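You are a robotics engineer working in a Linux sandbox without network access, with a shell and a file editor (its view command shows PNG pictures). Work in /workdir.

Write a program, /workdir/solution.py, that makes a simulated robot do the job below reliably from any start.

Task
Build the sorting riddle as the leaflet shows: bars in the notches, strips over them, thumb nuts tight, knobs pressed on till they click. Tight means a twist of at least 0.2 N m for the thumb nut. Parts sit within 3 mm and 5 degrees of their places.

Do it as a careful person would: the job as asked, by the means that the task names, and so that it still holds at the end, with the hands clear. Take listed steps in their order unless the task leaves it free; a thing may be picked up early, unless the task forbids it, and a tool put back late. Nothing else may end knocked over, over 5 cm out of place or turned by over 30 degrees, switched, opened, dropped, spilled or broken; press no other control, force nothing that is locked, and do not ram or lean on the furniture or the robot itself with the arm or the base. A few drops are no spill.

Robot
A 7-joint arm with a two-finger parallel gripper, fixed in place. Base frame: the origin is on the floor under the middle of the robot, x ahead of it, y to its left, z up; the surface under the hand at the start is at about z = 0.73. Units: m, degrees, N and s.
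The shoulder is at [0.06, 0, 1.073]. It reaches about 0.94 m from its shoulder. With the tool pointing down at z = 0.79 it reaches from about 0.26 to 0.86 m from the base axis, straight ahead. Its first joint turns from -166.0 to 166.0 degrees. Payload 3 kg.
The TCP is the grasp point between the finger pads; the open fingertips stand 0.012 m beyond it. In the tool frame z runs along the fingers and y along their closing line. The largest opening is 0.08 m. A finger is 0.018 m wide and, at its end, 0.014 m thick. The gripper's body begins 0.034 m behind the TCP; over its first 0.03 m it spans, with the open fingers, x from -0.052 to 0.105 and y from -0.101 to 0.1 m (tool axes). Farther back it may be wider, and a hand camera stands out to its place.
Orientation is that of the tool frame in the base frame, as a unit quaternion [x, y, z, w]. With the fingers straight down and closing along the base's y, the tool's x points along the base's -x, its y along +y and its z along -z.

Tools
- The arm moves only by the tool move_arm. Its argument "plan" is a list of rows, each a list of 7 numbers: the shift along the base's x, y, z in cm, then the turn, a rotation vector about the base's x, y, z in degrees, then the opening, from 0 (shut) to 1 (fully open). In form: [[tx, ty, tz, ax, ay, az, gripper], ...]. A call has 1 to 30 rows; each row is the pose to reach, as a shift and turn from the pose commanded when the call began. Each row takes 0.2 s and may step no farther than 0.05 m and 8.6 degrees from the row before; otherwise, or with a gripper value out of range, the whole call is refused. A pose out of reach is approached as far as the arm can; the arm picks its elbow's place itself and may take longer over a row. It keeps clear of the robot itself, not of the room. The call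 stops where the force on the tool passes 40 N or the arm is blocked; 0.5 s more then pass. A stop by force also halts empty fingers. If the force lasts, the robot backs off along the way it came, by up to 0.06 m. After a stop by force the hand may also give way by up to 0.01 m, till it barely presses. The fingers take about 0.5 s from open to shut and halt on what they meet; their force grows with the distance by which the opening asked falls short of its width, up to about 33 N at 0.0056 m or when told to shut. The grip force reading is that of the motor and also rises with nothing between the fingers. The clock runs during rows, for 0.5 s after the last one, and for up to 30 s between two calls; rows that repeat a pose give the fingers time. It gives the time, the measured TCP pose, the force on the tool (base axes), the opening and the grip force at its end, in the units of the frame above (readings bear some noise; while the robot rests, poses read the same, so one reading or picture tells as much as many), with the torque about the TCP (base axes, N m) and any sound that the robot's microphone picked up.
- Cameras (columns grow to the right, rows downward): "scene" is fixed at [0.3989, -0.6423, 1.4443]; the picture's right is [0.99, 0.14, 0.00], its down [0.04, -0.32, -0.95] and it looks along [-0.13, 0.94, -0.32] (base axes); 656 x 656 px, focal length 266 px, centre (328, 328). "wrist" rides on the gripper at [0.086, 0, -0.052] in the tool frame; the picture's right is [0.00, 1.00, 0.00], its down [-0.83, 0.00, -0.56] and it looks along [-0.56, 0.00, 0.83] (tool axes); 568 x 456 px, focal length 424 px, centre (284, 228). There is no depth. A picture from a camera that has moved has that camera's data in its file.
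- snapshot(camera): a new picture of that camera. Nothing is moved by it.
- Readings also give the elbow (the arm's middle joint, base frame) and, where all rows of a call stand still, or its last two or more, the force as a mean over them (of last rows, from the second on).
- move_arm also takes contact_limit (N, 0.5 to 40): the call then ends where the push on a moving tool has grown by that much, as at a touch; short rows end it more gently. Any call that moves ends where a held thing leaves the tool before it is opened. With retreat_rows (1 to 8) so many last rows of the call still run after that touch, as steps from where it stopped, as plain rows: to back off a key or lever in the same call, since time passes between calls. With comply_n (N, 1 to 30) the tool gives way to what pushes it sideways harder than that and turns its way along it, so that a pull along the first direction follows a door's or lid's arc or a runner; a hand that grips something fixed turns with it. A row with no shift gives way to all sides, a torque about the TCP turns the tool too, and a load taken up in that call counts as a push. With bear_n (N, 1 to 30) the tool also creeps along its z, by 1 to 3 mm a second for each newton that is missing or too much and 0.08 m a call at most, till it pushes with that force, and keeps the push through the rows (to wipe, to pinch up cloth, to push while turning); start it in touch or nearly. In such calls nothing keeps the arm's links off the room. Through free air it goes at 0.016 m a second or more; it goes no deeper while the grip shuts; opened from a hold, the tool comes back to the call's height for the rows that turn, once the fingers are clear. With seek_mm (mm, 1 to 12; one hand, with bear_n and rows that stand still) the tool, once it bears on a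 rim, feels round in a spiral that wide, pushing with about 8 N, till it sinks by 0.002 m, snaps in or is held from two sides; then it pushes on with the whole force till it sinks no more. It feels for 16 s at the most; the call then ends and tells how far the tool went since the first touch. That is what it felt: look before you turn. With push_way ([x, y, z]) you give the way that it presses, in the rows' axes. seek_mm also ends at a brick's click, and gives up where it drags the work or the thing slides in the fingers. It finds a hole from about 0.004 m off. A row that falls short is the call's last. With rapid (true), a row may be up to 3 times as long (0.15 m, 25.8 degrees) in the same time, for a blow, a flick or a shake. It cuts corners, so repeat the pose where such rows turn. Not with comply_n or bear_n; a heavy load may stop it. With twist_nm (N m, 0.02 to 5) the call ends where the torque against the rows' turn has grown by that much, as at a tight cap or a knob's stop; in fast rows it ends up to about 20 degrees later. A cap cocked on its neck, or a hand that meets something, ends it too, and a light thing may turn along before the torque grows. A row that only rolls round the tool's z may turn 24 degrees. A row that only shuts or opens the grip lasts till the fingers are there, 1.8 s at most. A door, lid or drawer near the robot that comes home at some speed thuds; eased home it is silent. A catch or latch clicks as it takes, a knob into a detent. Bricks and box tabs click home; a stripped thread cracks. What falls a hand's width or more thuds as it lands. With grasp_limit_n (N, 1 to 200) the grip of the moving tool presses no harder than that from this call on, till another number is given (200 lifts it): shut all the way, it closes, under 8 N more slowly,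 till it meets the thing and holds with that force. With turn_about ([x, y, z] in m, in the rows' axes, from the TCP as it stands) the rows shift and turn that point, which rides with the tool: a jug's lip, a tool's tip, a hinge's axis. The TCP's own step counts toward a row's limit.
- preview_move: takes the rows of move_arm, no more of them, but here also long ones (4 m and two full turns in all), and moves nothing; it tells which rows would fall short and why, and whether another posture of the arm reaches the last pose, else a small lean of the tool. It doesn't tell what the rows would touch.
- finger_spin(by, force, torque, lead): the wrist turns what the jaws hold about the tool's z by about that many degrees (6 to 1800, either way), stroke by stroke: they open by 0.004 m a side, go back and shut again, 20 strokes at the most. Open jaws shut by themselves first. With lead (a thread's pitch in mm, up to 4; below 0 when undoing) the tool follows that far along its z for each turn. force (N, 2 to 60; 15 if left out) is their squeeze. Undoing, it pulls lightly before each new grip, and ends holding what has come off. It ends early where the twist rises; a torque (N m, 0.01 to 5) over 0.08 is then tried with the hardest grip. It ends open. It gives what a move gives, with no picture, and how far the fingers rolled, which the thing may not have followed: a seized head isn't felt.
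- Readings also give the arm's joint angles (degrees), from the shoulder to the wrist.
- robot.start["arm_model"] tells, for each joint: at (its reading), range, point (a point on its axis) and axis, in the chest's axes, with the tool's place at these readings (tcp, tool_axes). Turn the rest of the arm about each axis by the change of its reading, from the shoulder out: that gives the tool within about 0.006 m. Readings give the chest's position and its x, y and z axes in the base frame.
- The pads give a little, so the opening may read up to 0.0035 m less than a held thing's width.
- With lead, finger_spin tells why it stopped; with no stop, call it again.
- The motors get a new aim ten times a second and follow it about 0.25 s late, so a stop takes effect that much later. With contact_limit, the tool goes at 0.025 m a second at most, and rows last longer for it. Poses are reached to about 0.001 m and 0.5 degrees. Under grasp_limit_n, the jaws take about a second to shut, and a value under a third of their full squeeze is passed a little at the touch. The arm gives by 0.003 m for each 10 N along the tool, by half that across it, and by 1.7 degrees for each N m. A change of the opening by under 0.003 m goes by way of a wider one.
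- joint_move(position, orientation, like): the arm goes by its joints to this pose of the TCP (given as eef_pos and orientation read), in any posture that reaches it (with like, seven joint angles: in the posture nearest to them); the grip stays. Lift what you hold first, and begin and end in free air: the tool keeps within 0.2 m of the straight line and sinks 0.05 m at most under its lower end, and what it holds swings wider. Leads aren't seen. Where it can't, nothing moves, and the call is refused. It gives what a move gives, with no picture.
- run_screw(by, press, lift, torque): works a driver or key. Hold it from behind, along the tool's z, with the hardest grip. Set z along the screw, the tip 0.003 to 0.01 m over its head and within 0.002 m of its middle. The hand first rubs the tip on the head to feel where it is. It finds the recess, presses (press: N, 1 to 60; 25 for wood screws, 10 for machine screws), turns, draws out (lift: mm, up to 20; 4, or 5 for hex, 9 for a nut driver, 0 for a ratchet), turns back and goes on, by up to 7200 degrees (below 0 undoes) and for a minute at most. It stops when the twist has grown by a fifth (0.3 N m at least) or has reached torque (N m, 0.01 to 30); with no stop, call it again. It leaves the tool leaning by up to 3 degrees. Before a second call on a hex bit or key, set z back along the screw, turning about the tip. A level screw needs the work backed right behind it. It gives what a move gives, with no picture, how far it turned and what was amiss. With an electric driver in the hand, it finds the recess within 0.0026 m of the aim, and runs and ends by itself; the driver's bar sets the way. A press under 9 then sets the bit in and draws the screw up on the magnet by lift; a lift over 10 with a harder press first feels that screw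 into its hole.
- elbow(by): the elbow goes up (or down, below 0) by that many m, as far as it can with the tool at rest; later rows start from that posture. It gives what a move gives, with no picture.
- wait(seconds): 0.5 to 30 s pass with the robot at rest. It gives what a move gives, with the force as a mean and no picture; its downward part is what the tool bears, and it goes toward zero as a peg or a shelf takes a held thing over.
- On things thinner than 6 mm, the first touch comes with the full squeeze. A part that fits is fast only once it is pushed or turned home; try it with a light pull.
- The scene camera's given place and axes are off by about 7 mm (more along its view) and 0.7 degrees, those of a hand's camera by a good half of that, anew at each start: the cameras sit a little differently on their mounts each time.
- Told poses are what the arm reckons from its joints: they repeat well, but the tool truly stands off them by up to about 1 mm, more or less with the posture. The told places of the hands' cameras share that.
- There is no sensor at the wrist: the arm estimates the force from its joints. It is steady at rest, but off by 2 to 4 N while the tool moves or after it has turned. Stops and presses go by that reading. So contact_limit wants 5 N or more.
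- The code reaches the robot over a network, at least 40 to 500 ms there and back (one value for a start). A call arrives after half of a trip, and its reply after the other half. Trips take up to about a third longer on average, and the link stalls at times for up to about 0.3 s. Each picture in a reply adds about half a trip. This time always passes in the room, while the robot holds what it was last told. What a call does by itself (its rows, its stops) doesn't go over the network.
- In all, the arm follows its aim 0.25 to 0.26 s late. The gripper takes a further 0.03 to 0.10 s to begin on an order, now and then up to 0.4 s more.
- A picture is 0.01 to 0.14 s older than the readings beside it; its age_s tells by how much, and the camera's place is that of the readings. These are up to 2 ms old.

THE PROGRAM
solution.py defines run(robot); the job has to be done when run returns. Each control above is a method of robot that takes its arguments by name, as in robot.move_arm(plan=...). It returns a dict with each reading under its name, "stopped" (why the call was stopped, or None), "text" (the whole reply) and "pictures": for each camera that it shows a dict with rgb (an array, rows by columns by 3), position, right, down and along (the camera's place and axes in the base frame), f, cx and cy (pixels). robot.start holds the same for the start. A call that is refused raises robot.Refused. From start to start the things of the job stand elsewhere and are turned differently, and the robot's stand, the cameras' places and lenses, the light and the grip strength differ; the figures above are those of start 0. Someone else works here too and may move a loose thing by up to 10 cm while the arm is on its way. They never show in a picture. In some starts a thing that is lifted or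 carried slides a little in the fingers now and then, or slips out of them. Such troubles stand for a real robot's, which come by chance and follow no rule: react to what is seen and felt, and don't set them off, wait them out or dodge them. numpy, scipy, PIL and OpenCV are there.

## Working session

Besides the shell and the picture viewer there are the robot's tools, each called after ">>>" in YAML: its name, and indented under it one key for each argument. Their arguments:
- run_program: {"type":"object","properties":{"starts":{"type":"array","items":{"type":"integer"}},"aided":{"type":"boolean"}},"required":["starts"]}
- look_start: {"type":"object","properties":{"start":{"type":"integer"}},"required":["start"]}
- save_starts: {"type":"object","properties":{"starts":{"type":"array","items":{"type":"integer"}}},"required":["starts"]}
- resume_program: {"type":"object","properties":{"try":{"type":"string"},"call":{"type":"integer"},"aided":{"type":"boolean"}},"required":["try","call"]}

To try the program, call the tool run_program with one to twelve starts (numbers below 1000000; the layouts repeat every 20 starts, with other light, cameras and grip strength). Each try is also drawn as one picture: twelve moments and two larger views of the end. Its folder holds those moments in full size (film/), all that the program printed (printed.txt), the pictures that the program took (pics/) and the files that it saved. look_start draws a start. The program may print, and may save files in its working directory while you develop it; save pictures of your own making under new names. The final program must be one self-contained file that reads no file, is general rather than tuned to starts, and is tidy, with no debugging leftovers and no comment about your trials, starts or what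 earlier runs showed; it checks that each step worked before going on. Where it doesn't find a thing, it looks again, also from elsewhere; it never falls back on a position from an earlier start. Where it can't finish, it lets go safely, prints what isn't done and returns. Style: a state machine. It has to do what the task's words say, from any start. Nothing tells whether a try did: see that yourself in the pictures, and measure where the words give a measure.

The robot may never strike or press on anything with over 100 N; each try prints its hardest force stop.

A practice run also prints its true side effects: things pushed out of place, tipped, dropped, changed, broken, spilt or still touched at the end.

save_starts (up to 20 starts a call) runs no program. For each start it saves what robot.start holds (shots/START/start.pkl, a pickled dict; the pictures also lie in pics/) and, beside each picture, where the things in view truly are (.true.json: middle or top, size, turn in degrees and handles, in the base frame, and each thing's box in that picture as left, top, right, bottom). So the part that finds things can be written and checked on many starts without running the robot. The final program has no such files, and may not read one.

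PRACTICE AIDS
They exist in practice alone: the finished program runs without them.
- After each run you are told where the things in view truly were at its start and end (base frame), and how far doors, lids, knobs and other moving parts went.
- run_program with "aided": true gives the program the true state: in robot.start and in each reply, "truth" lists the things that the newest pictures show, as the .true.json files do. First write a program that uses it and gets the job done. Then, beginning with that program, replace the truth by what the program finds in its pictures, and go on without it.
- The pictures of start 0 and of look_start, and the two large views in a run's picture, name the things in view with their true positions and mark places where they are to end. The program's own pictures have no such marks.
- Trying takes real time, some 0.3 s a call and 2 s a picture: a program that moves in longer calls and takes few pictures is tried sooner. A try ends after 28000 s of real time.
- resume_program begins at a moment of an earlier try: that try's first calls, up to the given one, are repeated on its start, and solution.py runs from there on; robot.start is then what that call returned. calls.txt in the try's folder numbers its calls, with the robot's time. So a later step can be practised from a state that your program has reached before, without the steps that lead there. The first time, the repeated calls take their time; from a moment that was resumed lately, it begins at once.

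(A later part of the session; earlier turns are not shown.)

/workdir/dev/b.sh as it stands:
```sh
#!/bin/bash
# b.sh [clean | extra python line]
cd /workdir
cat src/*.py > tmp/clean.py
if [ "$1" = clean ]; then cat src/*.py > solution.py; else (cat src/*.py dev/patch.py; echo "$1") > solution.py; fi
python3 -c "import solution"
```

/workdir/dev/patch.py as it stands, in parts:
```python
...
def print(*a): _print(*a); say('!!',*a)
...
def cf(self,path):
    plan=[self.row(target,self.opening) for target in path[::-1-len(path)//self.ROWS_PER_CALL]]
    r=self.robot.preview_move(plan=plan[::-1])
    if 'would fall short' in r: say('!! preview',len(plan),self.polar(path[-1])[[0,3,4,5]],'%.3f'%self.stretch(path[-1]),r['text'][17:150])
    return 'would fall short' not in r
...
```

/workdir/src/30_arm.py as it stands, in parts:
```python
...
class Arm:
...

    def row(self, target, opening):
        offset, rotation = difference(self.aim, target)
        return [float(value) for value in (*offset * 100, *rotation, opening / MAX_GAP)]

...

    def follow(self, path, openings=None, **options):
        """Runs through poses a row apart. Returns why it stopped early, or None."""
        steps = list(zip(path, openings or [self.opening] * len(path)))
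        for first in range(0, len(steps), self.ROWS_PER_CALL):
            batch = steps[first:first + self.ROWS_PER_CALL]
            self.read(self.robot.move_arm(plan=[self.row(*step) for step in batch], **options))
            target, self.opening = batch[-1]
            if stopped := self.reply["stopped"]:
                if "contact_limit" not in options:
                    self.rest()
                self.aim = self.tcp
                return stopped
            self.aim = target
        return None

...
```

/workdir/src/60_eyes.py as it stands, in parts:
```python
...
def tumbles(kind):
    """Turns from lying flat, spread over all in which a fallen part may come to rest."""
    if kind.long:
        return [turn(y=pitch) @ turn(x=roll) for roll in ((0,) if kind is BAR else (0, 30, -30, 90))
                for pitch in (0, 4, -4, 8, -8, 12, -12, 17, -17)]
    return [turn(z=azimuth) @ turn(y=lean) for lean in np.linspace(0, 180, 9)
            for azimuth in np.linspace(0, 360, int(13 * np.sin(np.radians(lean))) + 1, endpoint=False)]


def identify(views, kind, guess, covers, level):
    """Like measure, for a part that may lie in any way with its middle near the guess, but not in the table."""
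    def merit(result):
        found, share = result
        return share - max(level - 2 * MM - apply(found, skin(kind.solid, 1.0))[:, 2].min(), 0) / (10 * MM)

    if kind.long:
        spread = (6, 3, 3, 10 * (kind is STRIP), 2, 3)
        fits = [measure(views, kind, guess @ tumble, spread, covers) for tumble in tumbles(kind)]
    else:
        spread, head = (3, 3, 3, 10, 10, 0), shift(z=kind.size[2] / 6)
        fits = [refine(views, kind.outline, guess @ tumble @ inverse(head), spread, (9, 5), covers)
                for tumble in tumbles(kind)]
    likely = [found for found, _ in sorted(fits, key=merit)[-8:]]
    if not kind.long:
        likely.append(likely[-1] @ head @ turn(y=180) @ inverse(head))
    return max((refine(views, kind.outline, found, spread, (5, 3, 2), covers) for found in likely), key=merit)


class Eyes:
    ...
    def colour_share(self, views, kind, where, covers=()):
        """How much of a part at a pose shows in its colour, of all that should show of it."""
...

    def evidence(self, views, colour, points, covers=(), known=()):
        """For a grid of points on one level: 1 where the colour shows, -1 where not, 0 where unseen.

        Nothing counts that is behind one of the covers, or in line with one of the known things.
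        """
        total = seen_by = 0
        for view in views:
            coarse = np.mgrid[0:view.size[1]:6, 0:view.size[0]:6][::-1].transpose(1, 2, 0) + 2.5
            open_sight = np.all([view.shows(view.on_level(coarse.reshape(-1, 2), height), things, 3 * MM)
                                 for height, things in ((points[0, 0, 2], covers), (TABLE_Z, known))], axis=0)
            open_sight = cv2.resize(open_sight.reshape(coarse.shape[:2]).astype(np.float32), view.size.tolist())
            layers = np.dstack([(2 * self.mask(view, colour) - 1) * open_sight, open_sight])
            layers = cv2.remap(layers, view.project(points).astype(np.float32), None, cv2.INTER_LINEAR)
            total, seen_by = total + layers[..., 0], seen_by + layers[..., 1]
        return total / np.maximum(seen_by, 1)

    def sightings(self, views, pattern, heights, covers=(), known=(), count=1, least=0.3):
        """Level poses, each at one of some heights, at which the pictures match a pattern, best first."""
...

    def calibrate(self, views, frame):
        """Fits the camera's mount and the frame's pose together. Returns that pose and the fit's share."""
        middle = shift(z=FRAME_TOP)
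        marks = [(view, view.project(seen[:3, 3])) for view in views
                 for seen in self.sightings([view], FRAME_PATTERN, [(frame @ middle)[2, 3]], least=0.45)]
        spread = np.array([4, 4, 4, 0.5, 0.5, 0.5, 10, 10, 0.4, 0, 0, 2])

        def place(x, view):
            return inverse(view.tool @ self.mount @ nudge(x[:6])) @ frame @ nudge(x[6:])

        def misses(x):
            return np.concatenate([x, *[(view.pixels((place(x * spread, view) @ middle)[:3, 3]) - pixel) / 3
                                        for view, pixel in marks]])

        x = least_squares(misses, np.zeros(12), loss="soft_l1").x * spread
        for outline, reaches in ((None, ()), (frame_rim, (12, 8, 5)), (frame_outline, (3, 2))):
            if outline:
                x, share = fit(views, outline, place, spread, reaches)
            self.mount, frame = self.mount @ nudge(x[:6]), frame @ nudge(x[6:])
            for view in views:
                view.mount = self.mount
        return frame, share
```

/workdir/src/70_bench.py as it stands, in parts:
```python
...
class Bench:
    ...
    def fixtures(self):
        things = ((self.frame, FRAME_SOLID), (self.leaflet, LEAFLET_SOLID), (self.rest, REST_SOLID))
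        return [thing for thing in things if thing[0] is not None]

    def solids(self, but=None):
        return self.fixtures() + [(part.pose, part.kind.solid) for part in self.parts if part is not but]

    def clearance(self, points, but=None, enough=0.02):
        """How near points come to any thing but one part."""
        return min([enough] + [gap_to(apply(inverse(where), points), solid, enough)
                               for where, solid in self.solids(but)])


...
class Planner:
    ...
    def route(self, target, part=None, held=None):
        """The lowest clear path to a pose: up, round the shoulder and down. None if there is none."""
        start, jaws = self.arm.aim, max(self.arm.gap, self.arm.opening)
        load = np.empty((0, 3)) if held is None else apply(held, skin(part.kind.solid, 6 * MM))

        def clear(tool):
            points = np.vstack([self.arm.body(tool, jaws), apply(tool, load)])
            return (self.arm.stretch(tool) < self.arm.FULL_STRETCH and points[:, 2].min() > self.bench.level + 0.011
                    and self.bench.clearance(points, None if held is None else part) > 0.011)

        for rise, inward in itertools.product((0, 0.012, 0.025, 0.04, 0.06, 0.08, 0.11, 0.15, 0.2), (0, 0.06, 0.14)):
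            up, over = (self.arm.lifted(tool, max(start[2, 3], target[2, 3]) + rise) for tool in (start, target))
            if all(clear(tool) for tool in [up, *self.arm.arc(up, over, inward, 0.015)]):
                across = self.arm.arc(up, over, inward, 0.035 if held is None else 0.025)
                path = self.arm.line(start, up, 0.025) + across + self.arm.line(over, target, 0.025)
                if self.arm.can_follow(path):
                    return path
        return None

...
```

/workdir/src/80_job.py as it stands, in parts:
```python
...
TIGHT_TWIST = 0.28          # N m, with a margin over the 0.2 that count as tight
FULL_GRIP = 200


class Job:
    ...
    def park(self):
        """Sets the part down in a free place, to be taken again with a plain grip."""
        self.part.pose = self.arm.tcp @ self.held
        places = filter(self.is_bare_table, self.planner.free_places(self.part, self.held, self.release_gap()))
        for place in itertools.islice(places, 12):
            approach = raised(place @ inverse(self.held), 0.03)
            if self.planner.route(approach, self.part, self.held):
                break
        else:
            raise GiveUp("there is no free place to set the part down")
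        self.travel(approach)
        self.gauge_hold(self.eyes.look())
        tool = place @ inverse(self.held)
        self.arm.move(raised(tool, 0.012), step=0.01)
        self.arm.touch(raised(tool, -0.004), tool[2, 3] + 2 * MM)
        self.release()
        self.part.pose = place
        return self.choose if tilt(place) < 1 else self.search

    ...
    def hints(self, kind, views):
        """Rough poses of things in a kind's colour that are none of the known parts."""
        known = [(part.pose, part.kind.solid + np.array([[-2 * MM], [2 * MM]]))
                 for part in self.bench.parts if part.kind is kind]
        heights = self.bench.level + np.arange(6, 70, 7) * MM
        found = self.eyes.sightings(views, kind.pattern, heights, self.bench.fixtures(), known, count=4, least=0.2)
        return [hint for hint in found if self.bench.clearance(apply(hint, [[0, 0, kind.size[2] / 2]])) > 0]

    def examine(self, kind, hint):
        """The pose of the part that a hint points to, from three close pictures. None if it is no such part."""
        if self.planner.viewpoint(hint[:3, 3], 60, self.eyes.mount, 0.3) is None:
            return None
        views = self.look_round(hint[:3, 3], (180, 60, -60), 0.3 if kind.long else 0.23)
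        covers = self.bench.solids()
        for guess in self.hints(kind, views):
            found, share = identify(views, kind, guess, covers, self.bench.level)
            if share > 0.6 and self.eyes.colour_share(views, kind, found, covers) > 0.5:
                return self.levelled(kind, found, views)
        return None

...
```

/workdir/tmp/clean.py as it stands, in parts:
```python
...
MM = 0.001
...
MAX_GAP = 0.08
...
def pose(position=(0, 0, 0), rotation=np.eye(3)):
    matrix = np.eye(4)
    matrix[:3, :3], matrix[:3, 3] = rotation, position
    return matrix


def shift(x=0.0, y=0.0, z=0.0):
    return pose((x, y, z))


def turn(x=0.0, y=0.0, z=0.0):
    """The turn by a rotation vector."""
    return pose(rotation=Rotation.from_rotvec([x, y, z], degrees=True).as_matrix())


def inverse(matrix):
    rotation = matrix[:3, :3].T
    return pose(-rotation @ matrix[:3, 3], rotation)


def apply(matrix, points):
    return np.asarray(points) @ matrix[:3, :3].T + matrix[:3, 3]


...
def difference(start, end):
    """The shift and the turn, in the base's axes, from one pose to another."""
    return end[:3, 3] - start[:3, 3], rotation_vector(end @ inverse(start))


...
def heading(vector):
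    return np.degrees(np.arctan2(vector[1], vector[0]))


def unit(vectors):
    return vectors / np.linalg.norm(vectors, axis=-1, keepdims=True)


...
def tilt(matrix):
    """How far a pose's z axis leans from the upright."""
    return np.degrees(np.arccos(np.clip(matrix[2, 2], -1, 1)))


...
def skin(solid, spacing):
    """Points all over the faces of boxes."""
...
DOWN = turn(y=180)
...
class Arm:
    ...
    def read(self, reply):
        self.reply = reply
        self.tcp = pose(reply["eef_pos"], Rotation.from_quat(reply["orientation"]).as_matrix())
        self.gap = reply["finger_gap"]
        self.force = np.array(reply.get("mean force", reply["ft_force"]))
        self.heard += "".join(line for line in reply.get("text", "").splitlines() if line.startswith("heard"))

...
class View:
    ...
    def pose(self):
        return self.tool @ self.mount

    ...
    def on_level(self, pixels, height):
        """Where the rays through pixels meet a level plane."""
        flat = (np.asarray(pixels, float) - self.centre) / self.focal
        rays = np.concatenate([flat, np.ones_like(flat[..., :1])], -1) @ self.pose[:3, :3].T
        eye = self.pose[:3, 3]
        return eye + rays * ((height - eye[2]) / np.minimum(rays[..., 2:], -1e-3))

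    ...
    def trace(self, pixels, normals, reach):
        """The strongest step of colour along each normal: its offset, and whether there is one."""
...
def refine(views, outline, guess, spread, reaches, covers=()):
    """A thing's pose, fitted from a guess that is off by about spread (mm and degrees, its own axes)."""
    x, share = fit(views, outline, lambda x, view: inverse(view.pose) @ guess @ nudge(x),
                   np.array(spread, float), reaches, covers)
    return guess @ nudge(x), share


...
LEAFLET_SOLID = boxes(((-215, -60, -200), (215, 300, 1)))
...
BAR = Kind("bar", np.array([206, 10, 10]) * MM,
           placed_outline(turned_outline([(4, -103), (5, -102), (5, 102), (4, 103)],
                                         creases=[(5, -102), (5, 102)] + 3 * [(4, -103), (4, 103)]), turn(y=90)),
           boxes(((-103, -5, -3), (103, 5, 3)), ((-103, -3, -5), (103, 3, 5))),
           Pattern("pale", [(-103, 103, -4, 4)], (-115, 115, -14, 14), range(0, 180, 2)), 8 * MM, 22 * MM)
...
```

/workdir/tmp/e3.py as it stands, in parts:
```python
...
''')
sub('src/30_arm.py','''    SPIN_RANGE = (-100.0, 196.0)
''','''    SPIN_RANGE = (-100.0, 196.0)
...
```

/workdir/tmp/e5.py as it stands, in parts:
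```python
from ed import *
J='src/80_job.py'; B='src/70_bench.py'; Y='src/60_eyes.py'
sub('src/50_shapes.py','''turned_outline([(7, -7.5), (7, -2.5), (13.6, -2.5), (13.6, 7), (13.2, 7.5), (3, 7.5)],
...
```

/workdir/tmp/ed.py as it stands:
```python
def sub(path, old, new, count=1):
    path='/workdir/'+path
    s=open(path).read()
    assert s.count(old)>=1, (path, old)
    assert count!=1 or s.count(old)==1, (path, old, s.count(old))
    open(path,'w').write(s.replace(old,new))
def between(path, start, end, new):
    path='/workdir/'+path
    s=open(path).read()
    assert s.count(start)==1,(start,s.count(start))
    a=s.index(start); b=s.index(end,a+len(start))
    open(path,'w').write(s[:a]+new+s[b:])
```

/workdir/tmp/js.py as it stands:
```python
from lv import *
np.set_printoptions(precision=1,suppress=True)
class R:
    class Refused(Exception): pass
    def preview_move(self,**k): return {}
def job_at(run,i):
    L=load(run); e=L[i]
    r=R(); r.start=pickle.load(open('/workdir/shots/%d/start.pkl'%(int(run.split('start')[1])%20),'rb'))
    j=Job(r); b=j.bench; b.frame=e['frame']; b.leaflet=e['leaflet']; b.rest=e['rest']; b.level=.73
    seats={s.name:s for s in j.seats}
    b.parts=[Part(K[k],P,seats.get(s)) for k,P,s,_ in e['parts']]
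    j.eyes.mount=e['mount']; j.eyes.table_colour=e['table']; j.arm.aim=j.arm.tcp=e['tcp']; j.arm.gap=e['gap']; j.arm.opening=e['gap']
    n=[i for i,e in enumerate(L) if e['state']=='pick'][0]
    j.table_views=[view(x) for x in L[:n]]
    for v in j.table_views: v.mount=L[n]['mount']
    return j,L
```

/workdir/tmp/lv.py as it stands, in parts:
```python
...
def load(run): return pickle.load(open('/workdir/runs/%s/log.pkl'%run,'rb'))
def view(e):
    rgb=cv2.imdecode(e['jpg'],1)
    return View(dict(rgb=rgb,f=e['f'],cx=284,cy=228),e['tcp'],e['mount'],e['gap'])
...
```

View /workdir/tmp/o.png

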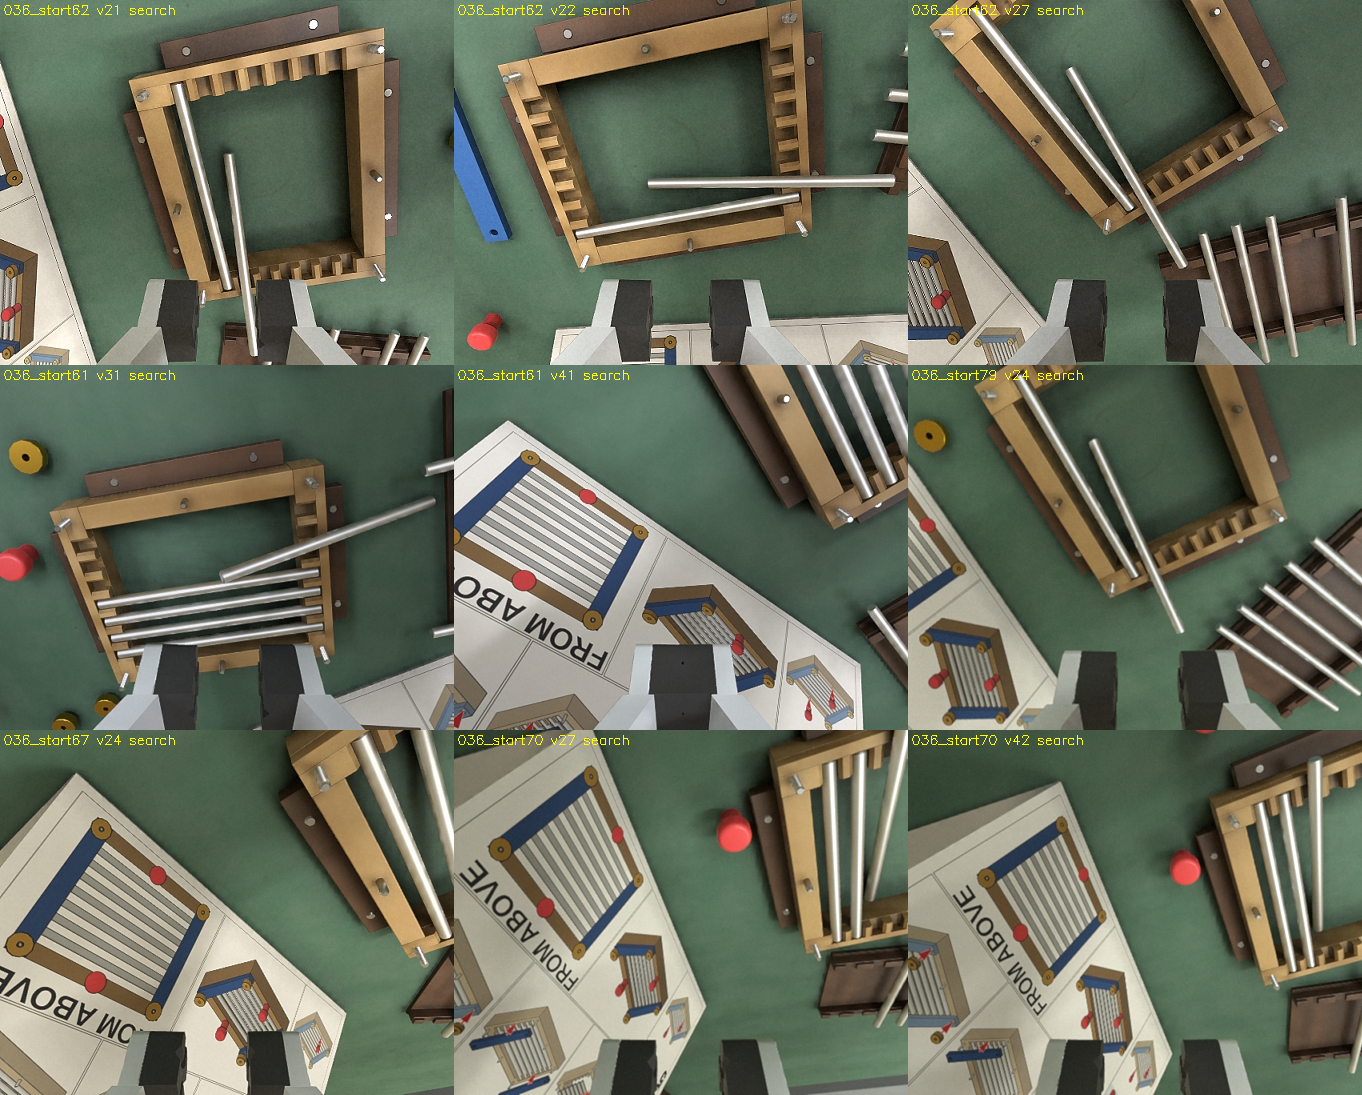

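```bash
cd /workdir/tmp && python3 - <<'E'
from ed import *
sub('src/60_eyes.py','''    def evidence(self, views, colour, points, covers=(), known=()):
        """For a grid of points on one level: 1 where the colour shows, -1 where not, 0 where unseen.

        Nothing counts that is behind one of the covers, or in line with one of the known things.
''','''    def evidence(self, views, colour, points, covers=(), known=(), quorum=1):
        """For a grid of points on one level: 1 where the colour shows, -1 where not, 0 where unseen.

        Nothing counts that is behind one of the covers, or in line with one of the known things.
        What fewer pictures than the quorum show counts less.
''')
sub('src/60_eyes.py','return total / np.maximum(seen_by, 1)','return total / np.maximum(seen_by, quorum)')
sub('src/60_eyes.py','''    def calibrate(self, views, frame):''','''    def slanted_sightings(self, views, kind, near, heights, covers, known):
        """Rough poses of a long part, on the line through most of the space that shows in its colour."""
        z, y, x = np.meshgrid(heights, *2 * [np.arange(-0.15, 0.15, 2 * MM)], indexing="ij")
        points = np.vstack([layer[self.evidence(views, kind.pattern.colour, layer, covers, known, quorum=2) > 0.7]
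                            for layer in np.stack([x + near[0], y + near[1], z], -1)])
        if len(points) < 50:
            return []
        pairs = np.random.default_rng(0).choice(points, (400, 2))
        points = points[max((np.linalg.norm(np.cross(points - a, unit(b - a + 1e-9)), axis=1) < 0.6 * kind.size[1]
                             for a, b in pairs), key=np.sum)]
        axis = np.linalg.eigh(np.cov(points.T))[1][:, -1]
        line = pose(points.mean(0)) @ turn(z=heading(axis)) @ turn(y=-np.degrees(np.arcsin(axis[2])))
        first, last = np.percentile(apply(inverse(line), points)[:, 0], (0.5, 99.5))
        return [line @ shift(first + kind.size[0] / 2), line @ shift(last - kind.size[0] / 2)]

    def calibrate(self, views, frame):''')
between('src/60_eyes.py','''        return [turn(y=pitch) @ turn(x=roll) for roll''','''    return [turn(z=azimuth)''','''        return [turn(x=roll) for roll in ((0,) if kind is BAR else (0, 25, -25, 60, -60, 90))]
''')
sub('src/60_eyes.py','''def identify(views, kind, guess, covers, level):
    """Like measure, for a part that may lie in any way with its middle near the guess, but not in the table."""
    def merit(result):
        found, share = result
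        return share - max(level - 2 * MM - apply(found, skin(kind.solid, 1.0))[:, 2].min(), 0) / (10 * MM)
''','''def identify(views, kind, guess, covers, level):
    """Like measure, for a part that may have tumbled. The share is cut if the pose reaches into the table."""
    def merit(result):
        found, share = result
        return share - max(level - 2 * MM - apply(found, skin(kind.solid, 1.0))[:, 2].min(), 0) / (10 * MM)
''')
sub('src/60_eyes.py','''    return max((refine(views, kind.outline, found, spread, (5, 3, 2), covers) for found in likely), key=merit)
''','''    best = max((refine(views, kind.outline, found, spread, (5, 3, 2), covers) for found in likely), key=merit)
    return best[0], merit(best)
''')
sub('src/70_bench.py','''    def clearance(self, points''','''    def lookalikes(self, kind):
        """The known things that show a kind's colour, with a margin round them."""
        things = [(part.pose, part.kind.solid, 2 * MM) for part in self.parts if part.kind is kind]
        return [(where, solid + np.array([[-margin], [margin]]))
                for where, solid, margin in things + [(self.leaflet, LEAFLET_SOLID, 15 * MM)]]

    def clearance(self, points''')
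between('src/80_job.py','''        known = [(part.pose, part.kind.solid + np.array''','''        return [hint for hint in found''','''        found = self.eyes.sightings(views, kind.pattern, self.bench.level + FALLEN_HEIGHTS[::2], self.bench.fixtures(),
                                    self.bench.lookalikes(kind), count=4, least=0.2)
''')
sub('src/80_job.py','''FULL_GRIP = 200
''','''FULL_GRIP = 200
FALLEN_HEIGHTS = np.arange(5, 70, 3.5) * MM     # over the table, where a fallen part may lie
''')
between('src/80_job.py','''        covers = self.bench.solids()
        for guess in self.hints(kind, views):''','''            if share > 0.6 and''','''        covers = self.bench.solids()
        guesses = self.hints(kind, views) if not kind.long else self.eyes.slanted_sightings(
            views, kind, hint[:2, 3], self.bench.level + FALLEN_HEIGHTS, covers, self.bench.lookalikes(kind))
        fits = [identify(views, kind, guess, covers, self.bench.level) for guess in guesses]
        for found, share in sorted(fits, key=lambda result: -result[1]):
''')
E
cd ..; dev/b.sh clean; cd tmp; cat > t3.py <<'E'
from js import *
import re,glob,time
from multiprocessing import Pool
def one(a):
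    run,i=a
    j,L=job_at(run,i); kind=[s for s in j.seats if s.name==L[i]['seat']][0].kind
    if not kind.long: return
    views=[view(e) for e in L[i-2:i+1]]
    T=[t for t in L[i]['truth'] if t['name']=={'bar':'aluminium bar'}.get(kind.name,kind.name) and all(np.linalg.norm(t['centre']-p.pose[:3,3])>.005 for p in j.bench.parts)]
    near=views[-1].on_level([284,228],.75)
    t0=time.time(); c=j.bench.solids()
    G=j.eyes.slanted_sightings(views,kind,near,.73+FALLEN_HEIGHTS,c,j.bench.lookalikes(kind))
    s='%s %d '%(run,i)+('d%.0f tilt %s'%(np.linalg.norm(T[0]['centre']-near)*1000,T[0]['tilt']) if T else 'no truth')
    for g in G:
        P,sh=identify(views,kind,g,c,.73)
        e=lambda P:(P[:3,:3].T@(P[:3,3]-T[0]['centre'])*1000).round(0) if T else ''
        s+=' | %s -> %s p%.0f %.2f c%.2f'%(e(g),e(P),tilt(P),sh,j.eyes.colour_share(views,kind,P,c))
    return s+' %.0fs'%(time.time()-t0)
A=[]
for d in sorted(glob.glob('../runs/'+sys.argv[1]+'*')):
    A+=[(d.split('/')[-1],int(m)) for m in re.findall(r'examine v(\d+)',open(d+'/trace.txt').read())][:int(sys.argv[2])]
with Pool(4) as p:
    for s in p.imap(one,A):
        if s: print(s)
E
nproc; python3 t3.py 036 6
```

```text
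2
036_start61 34 d215 tilt 70 10s
036_start61 37 d23 tilt 70 | [ 3. -0. -0.] -> [-0. -0. -1.] p20 0.93 c0.94 | [-5. -0. -0.] -> [-0. -0. -1.] p20 0.93 c0.94 12s
036_start61 42 d255 tilt 70 10s
036_start61 47 d294 tilt 70 10s
036_start61 52 d295 tilt 70 9s
036_start61 57 d290 tilt 70 9s
036_start62 25 d193 tilt 105 9s
036_start62 28 d13 tilt 105 | [ 3. -1.  4.] -> [-0. -1. -0.] p15 0.85 c0.83 | [-8. -1.  4.] -> [-1. -1. -1.] p15 0.87 c0.82 11s
036_start62 33 d191 tilt 105 9s
036_start62 38 d207 tilt 105 10s
036_start62 43 d224 tilt 105 10s
036_start62 48 d222 tilt 105 10s
036_start67 25 d177 tilt 101 | [22. -1.  4.] -> [16. -3. -0.] p13 0.55 c0.40 | [-102.   -1.    4.] -> [-88.   0.  -3.] p10 -0.78 c0.59 11s
036_start67 30 d34 tilt 101 | [ 3. -0.  2.] -> [-1. -1. -1.] p11 0.83 c0.77 | [-3. -0.  2.] -> [-1. -1. -1.] p11 0.83 c0.77 12s
036_start67 35 d198 tilt 101 10s
036_start67 40 d205 tilt 101 | [148.  30. -44.] -> [135.  35. -52.] p51 0.48 c0.32 | [-20.  30. -44.] -> [  4.  30. -50.] p52 -8.00 c0.63 11s
036_start67 46 d28 tilt 101 | [2. 0. 1.] -> [-1. -0. -1.] p11 0.87 c0.75 | [-3.  0.  1.] -> [-1. -0. -1.] p11 0.87 c0.75 12s
036_start67 51 d202 tilt 101 | [140.  25. -49.] -> [137.  29. -55.] p56 0.57 c0.67 | [-21.  25. -49.] -> [-31.  31. -53.] p54 -10.85 c0.94 11s
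036_start70 28 d169 tilt 79 | [52. -1.  4.] -> [53. -3.  4.] p11 0.12 c0.67 | [-78.  -1.   4.] -> [-79.   0.  -2.] p12 0.72 c0.92 11s
036_start70 34 d246 tilt 79 10s
036_start70 37 d202 tilt 79 9s
036_start70 40 d18 tilt 79 | [2. 0. 2.] -> [-0. -0. -1.] p11 0.79 c0.90 | [-5.  0.  2.] -> [-0. -0. -1.] p11 0.79 c0.90 11s
036_start70 43 d202 tilt 79 | [ 7.  2. -6.] -> [-0. -3. -2.] p12 0.48 c0.64 | [-147.    2.   -6.] -> [-134.   -1.   -4.] p13 0.51 c0.72 10s
036_start70 48 d14 tilt 79 | [3. 0. 1.] -> [ 0. -0. -1.] p11 0.81 c0.87 | [-6.  0.  1.] -> [ 0. -0. -2.] p11 0.82 c0.87 11s
036_start75 22 d15 tilt 90 | [2. 0. 3.] -> [ 2. -1.  1.] p0 0.67 c0.77 | [-4.  0.  3.] -> [ 2. -1.  1.] p0 0.66 c0.77 10s
036_start75 27 d16 tilt 90 | [3. 0. 3.] -> [ 2. -1.  1.] p0 0.65 c0.75 | [-5.  0.  3.] -> [ 2. -0. -1.] p1 0.79 c0.81 10s
036_start75 32 d17 tilt 90 | [3. 1. 4.] -> [ 2. -2.  2.] p0 0.72 c0.50 | [-4.  1.  4.] -> [ 1. -0. -1.] p1 0.76 c0.72 10s
036_start75 37 d16 tilt 90 | [3. 0. 3.] -> [ 2. -3.  2.] p0 0.76 c0.62 | [-8.  0.  3.] -> [ 1. -1.  0.] p1 0.59 c0.77 10s
036_start75 46 d23 tilt 84 | [2. 0. 3.] -> [ 1. -0. -0.] p6 0.89 c0.83 | [-3.  0.  3.] -> [ 1. -0. -0.] p6 0.89 c0.83 11s
036_start75 60 d14 tilt 102 | [5. 0. 3.] -> [ 1. -2.  2.] p12 0.62 c0.62 | [-6.  0.  3.] -> [0. 0. 0.] p12 0.82 c0.87 11s
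036_start79 25 d22 tilt 105 | [4. 0. 3.] -> [-0. -0. -0.] p15 0.74 c0.88 | [-2.  0.  3.] -> [-0. -0. -0.] p15 0.74 c0.88 11s
036_start79 28 d193 tilt 105 | [ 60. -40.  45.] -> [ 74. -43.  43.] p71 0.36 c0.07 | [-79. -40.  45.] -> [-73. -38.  48.] p69 -11.08 c0.24 9s
036_start79 33 d189 tilt 105 | [ 6. -8. 21.] -> [ 2. -5. 14.] p24 0.54 c0.57 | [-130.   -8.   21.] -> [-129.  -12.   23.] p30 -6.23 c0.28 10s
036_start79 39 d25 tilt 90 | [71.  0. -0.] -> [62. -2.  1.] p1 0.44 c0.64 | [-2.  0. -0.] -> [-1. -2.  1.] p1 0.58 c0.78 10s
036_start79 44 d217 tilt 90 8s
036_start79 50 d181 tilt 90 | [ 62. -27.  20.] -> [ 57. -28.  17.] p74 0.37 c0.44 | [-85. -27.  20.] -> [-91. -29.  17.] p71 -13.23 c0.40 8s
```

```bash
cd /workdir/tmp && python3 - <<'E'
from ed import *
between('src/30_arm.py','''    def row(self, target, opening):''','''    def follow(self, path''','''    def plan(self, steps):
        """The rows for pairs of pose and opening. A turn that passes half a circle goes on growing."""
        rows, last = [], np.zeros(3)
        for target, opening in steps:
            offset, rotation = difference(self.aim, target)
            last = min((rotation, rotation - 360 * unit(rotation + 1e-9)), key=lambda r: np.linalg.norm(r - last))
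            rows.append([float(value) for value in (*offset * 100, *last, opening / MAX_GAP)])
        return rows

    def can_follow(self, path):
        """Whether the robot expects to get through poses without falling short."""
        steps = [(target, self.opening) for target in path[::-1 - len(path) // self.ROWS_PER_CALL][::-1]]
        return "would fall short" not in self.robot.preview_move(plan=self.plan(steps))

''')
sub('src/30_arm.py','plan=[self.row(*step) for step in batch]','plan=self.plan(batch)')
sub('src/70_bench.py','if self.arm.can_follow(path):','if tilt(target @ DOWN) < 32 or self.arm.can_follow(path):')
sub('dev/patch.py',"""    plan=[self.row(target,self.opening) for target in path[::-1-len(path)//self.ROWS_PER_CALL]]
    r=self.robot.preview_move(plan=plan[::-1])""","""    plan=self.plan([(target,self.opening) for target in path[::-1-len(path)//self.ROWS_PER_CALL][::-1]])
    r=self.robot.preview_move(plan=plan)""")
E
cd ..; dev/b.sh clean; cd tmp; cat > t4.py <<'E'
from js import *
import re,glob,time
for d in sorted(glob.glob('../runs/'+sys.argv[1]+'*')):
    run=d.split('/')[-1]; L=load(run)
    for i in [i for i in range(1,len(L)) if L[i]['state']=='search' and L[i-1]['state']!='search'][:4]:
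        j,_=job_at(run,i); kind=[s for s in j.seats if s.name==L[i]['seat']][0].kind
        T=[t for e in L[i:i+2] for t in e['truth'] if t['name']=={'bar':'aluminium bar','knob':'red knob'}.get(kind.name,kind.name) and all(np.linalg.norm(t['centre']-p.pose[:3,3])>.005 for p in j.bench.parts)]
        H=j.hints(kind,[view(e) for e in L[i:i+2]])
        print(run,i,kind.name,[(h[:3,3]-T[0]['centre'])*1000 if T else apply(inverse(j.bench.frame),h[:3,3])*1000 for h in H], '' if T else 'no truth')
E
python3 t4.py 036
```

```text
036_start61 30 bar [array([-14.3,   3.8,  29. ]), array([  5.7, -22.2,   1. ]), array([   9.7, -110.2,   29. ])] 
036_start62 21 bar [array([-6.1,  0.3, 15. ]), array([  5.9,   8.3, -13. ]), array([ 63.9, -35.7,   8. ]), array([-74.1,  96.3,  15. ])] 
036_start67 21 bar [array([ 10.2, -11.6,  43. ]), array([34.2, -1.6, 15. ]), array([-13.8, -15.6,  43. ]), array([-71.8,  84.4,  15. ])] 
036_start67 42 bar [array([ 11.3, -12.1,  43. ]), array([35.3, -2.1, 15. ]), array([-62.7,  77.9,  15. ]), array([-12.7, -18.1,  43. ])] 
036_start67 58 bar [array([ -5.2,  40.4, -12. ]), array([-9.2,  2.4, 23. ]), array([-31.2, 156.4, -33. ]), array([ 38.8, -67.6,  30. ])] 
036_start67 74 bar [array([ 1.9,  6.9, 23. ]), array([ -2.1,  44.9, -19. ]), array([-12.1,   0.9,  30. ]), array([ 45.9, -33.1,  30. ])] 
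036_start70 24 bar [array([ 1.5,  6.4, 43. ]), array([-16.5,   4.4,  15. ]), array([11.5, 20.4, 43. ]), array([13.5, 44.4, 15. ])] 
036_start70 30 bar [array([ 1.7,  2.5, 36. ]), array([-10.3,  -5.5,  22. ]), array([11.7, 18.5, 43. ]), array([ 83.7, -79.5,  15. ])] 
036_start75 18 bar [array([ 0.9, -1.8,  7. ]), array([  4.9, -27.8,  42. ]), array([ 84.9, -83.8,   7. ])] 
036_start75 42 bar [array([ 2.6, -3.9,  3. ]), array([ 18.6,   8.1, -32. ]), array([-73.4,  84.1,   3. ]), array([ 82.6, -89.9,  10. ])] 
036_start75 56 bar [array([ 5.2, -3. , 28. ]), array([-78.8,  77. ,  21. ]), array([ 19.2, -51. ,  42. ]), array([ 51.2, -67. ,   7. ])] 
036_start75 76 clamp strip [array([-0.1, -0.2,  7. ]), array([167.9, -22.2,  28. ])] 
036_start79 21 bar [array([ 2.4, -2.6, 30. ]), array([ 62.4, -34.6,   9. ]), array([ 80.4, -88.6,  37. ])] 
036_start79 35 bar [array([-1.2, -1. ,  6. ]), array([-95.2,  71. ,   6. ]), array([ -7.2,  25. , -29. ]), array([-59.2,   1. ,  -8. ])] 
036_start79 46 bar [array([491.2,  99.4, -22. ]), array([457.2,  65.4,  27. ]), array([537.2, 207.4, -36. ]), array([ 479.2, -124.6,   13. ])] 
036_start79 67 bar [array([  9.4, -10.7,   8. ]), array([-42.6,  67.3,   8. ]), array([-18.6,  -6.7,  36. ])] 
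```

```bash
cd /workdir; awk '$1>=524 && $1<=600' runs/036_start79/trace.txt | grep -v preview | cut -c1-170; dev/b.sh "INJECT={'bar':.45,'clamp strip':.8}; NASTY=.4; QUICK=1; STOP_AT='start_nut'
$(cat dev/inject.py)"
```

```text
  524    held [-36.9   0.    7.5] [ 0.1 -0.3  0.3] gap 0.0084 44.1 polar [ 47.    5.9   0.5 -89.1] stretch 0.599
  524 park bar 2 t779
  532    fit bar v56 n1 [ 5.  -0.6 -0.2] [ 0.  -0.3 -0.3] 0.46
  532    fit bar v56 n1 [ 6.4  0.2 -0.5] [-0.  -3.6 -0.2] 0.32
  532    fit bar v56 n1 [ 6.7  0.1 -0.2] [ 0.  -2.  -0.3] 0.36
  532    fit bar v56 n1 [ 6.1  0.4 -0.4] [ 0.  -2.8 -0.1] 0.48
  532    fit bar v56 n1 [6.7 0.5 0.5] [-0.  -0.8 -0.1] 0.57
  532    fit bar v56 n1 [ 2.6  0.7 -0.7] [-0.  -0.4  0.4] 0.41
  532    fit bar v56 n1 [7.  0.8 0. ] [ 0.  -2.9  0.2] 0.55
  532    fit bar v56 n1 [ 7.  -0.4 -0.9] [ 0.  -2.8 -0.7] 0.55
  532    fit bar v56 n1 [ 6.  -0.1 -0.1] [ 0.  -0.8 -0.5] 0.54
  532    fit bar v56 n1 [ 2.3 -0.3 -0.8] [ 0.  -0.4 -0.2] 0.42
  532    fit bar v56 n1 [ 3.8  0.5 -0.3] [-0.   0.6  0.3] 0.48
  532    fit bar v56 n1 [ 2.4  0.1 -1.2] [-0.  -2.   0.1] 0.47
  532    fit bar v56 n1 [ 3.3  0.6 -0.8] [-0.  -0.4  0.3] 0.47
  532    fit bar v56 n1 [ 2.8  0.9 -0.6] [-0.  -0.6  0.5] 0.32
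  532    fit bar v56 n1 [ 5.4  0.8 -0.5] [-0.  -2.   0.4] 0.57
  532    fit bar v56 n1 [ 5.4  0.9 -0.6] [-0.  -2.4  0.5] 0.43
  532    fit bar v56 n1 [ 2.1  1.  -0.2] [-0.  -1.   0.5] 0.45
  532    fit bar v56 n1 [ 6.9  1.1 -0.7] [-0.  -1.9  0.6] 0.36
  532    fit bar v56 n1 [ 3.1  0.1 -0.9] [ 0.  -1.7 -0. ] 0.49
  537    stop r 11: touch [] [448.9 136.8 745. ] F [0.3 0.1 0. ] gap 0.0084
  540 pick bar 2 t793
  542    fit bar v57 n1 [ 9.  -0.8 -0. ] [-0.  -0.  -0.8] 0.71
  542 pick bar 2 t794
  545    fit bar v58 n1 [6.  0.2 0. ] [-0.  0.  0.] 0.69
  545 pick bar 2 t796
  548    fit bar v59 n1 [ 2.6 -0.  -0. ] [0. 0. 0.] 0.69
  551    held [-37.2   0.    8. ] [ 0.3  0.  -0.1] gap 0.0084 44.3 polar [22.4 -0.  -0.3 96.2] stretch 0.344
  551 carry bar 2 t799
  556 line_up bar 2 t803
  557    fit bar v60 n1 [-0.4 -0.1 -0.1] [ 0.  -0.1  0. ] 0.46
  557    fit bar v60 n1 [0.6 0.3 0.5] [-0.   3.1  0.3] 0.33
  557    fit bar v60 n1 [1.1 0.3 1.6] [-0.   5.   0.3] 0.33
  557    fit bar v60 n1 [-0.9 -0.2 -0.1] [ 0.   4.8 -0.1] 0.39
  557    fit bar v60 n1 [3.8 0.1 0.7] [0.  2.6 0.2] 0.30
  557    fit bar v60 n1 [-1.8 -0.1 -0.4] [0.  2.9 0. ] 0.40
  557    fit bar v60 n1 [2.9 0.  1. ] [-0.   1.8  0.1] 0.30
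  557    fit bar v60 n1 [-0.3 -0.2 -0.7] [ 0.   1.8 -0. ] 0.47
  557    fit bar v60 n1 [-0.4  0.1  0.4] [0.  4.1 0.2] 0.51
  557    fit bar v60 n1 [-0.5  0.1 -0.9] [0.  0.6 0.2] 0.51
  557    fit bar v60 n1 [-1.7  0.   0.7] [-0.   2.1  0.1] 0.56
  557    fit bar v60 n1 [-1.5  0.  -0.7] [ 0.  -1.3  0.1] 0.49
  557    fit bar v60 n1 [-1.9  0.1  0.6] [0.  0.4 0.2] 0.52
  557    fit bar v60 n1 [-2.2  0.2 -0.8] [-0.   0.1  0.2] 0.47
  557    fit bar v60 n1 [-1.   0.2  0.3] [ 0.  -1.   0.3] 0.53
  557    fit bar v60 n1 [ 3.9 -0.1 -1.2] [ 0.  -1.2 -0. ] 0.45
  557    fit bar v60 n1 [-0.   0.1 -0.4] [-0.   0.5  0.1] 0.50
  557    fit bar v60 n1 [10.1  0.3 -0.8] [ 0.  -0.6  0.3] 0.35
  557    fit bar v60 n1 [ 3.8 -0.1 -1. ] [ 0.  -0.6  0. ] 0.53
  557    frame [ 0.  -0.1  0.1] -0.02
  561    fit bar v61 n1 [ 1.5 -0.1  0.1] [ 0.   0.1 -0.1] 0.48
  561    fit bar v61 n1 [ 1.1 -0.   0.9] [ 0.   4.4 -0. ] 0.34
  561    fit bar v61 n1 [-1.1  0.   1. ] [0.  2.8 0.2] 0.28
  561    fit bar v61 n1 [ 0.1 -0.3  0.1] [-0.   4.9 -0.2] 0.46
  561    fit bar v61 n1 [ 1.6 -0.1  0.5] [0.  1.3 0.1] 0.24
  561    fit bar v61 n1 [ 1.7 -0.1 -0.2] [ 0.   3.4 -0.1] 0.43
  561    fit bar v61 n1 [-5.   0.1  1.9] [-0.   4.9  0.1] 0.43
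  561    fit bar v61 n1 [-0.9 -0.1  0.1] [-0.   1.4 -0. ] 0.44
  561    fit bar v61 n1 [-3.1  0.3  1.6] [0.  3.3 0.2] 0.46
  561    fit bar v61 n1 [ 1.4 -0.1 -0.1] [ 0.   0.3 -0. ] 0.48
  561    fit bar v61 n1 [-1.2  0.4  1.2] [0.  2.  0.3] 0.52
  561    fit bar v61 n1 [-0.1 -0.1 -0.8] [ 0.   0.8 -0.1] 0.44
  561    fit bar v61 n1 [ 0.2 -0.   0.7] [-0.   1.1 -0. ] 0.45
  561    fit bar v61 n1 [ 2.6 -0.1 -0.9] [ 0.   0.  -0.1] 0.47
  561    fit bar v61 n1 [-0.4 -0.3 -0.1] [ 0.   0.6 -0.2] 0.48
  561    fit bar v61 n1 [ 2.   0.3 -1. ] [-0.  -0.7  0.3] 0.38
  561    fit bar v61 n1 [-1.2 -0.  -0.2] [-0.   0.2  0. ] 0.50
  561    fit bar v61 n1 [11.5 -0.2 -1. ] [ 0.  -2.4 -0.1] 0.48
  561    fit bar v61 n1 [-1.6  0.1 -0.6] [ 0.  -1.1  0.2] 0.45
  561    frame [-0.   0.   0.1] -0.07
  564 lay_bar bar 2 t812
  567    stop r 8: touch [] [576.2 425.5 777.3] F [-0.7  0.6  0.6] gap 0.0084
  567    lowered to 7.5 F [-0.7  0.6  0.6]
  570 check_seat bar 2 t816
  571    frame [ 0.   0.1 -0.1] 0.08
  571    fit bar v62 n1 [-1.4 -0.1 -0. ] [0.  0.  0.3] 0.34
  580    frame [0.2 0.1 0. ] -0.05
  580    fit bar v64 n2 [-1.1 -0.2  0. ] [ 0.  -0.3 -0.1] 0.36
```

```bash
cd /workdir/tmp && python3 - <<'E'
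from ed import *
sub('src/80_job.py','return self.choose if tilt(place) < 1 else self.search','return self.search if self.part.stray or tilt(place) > 1 else self.choose')
E
cd ..; dev/b.sh "INJECT={'bar':.45,'clamp strip':.8}; NASTY=.4; QUICK=1; STOP_AT='start_nut'
$(cat dev/inject.py)"
```

```text
(no output)
```

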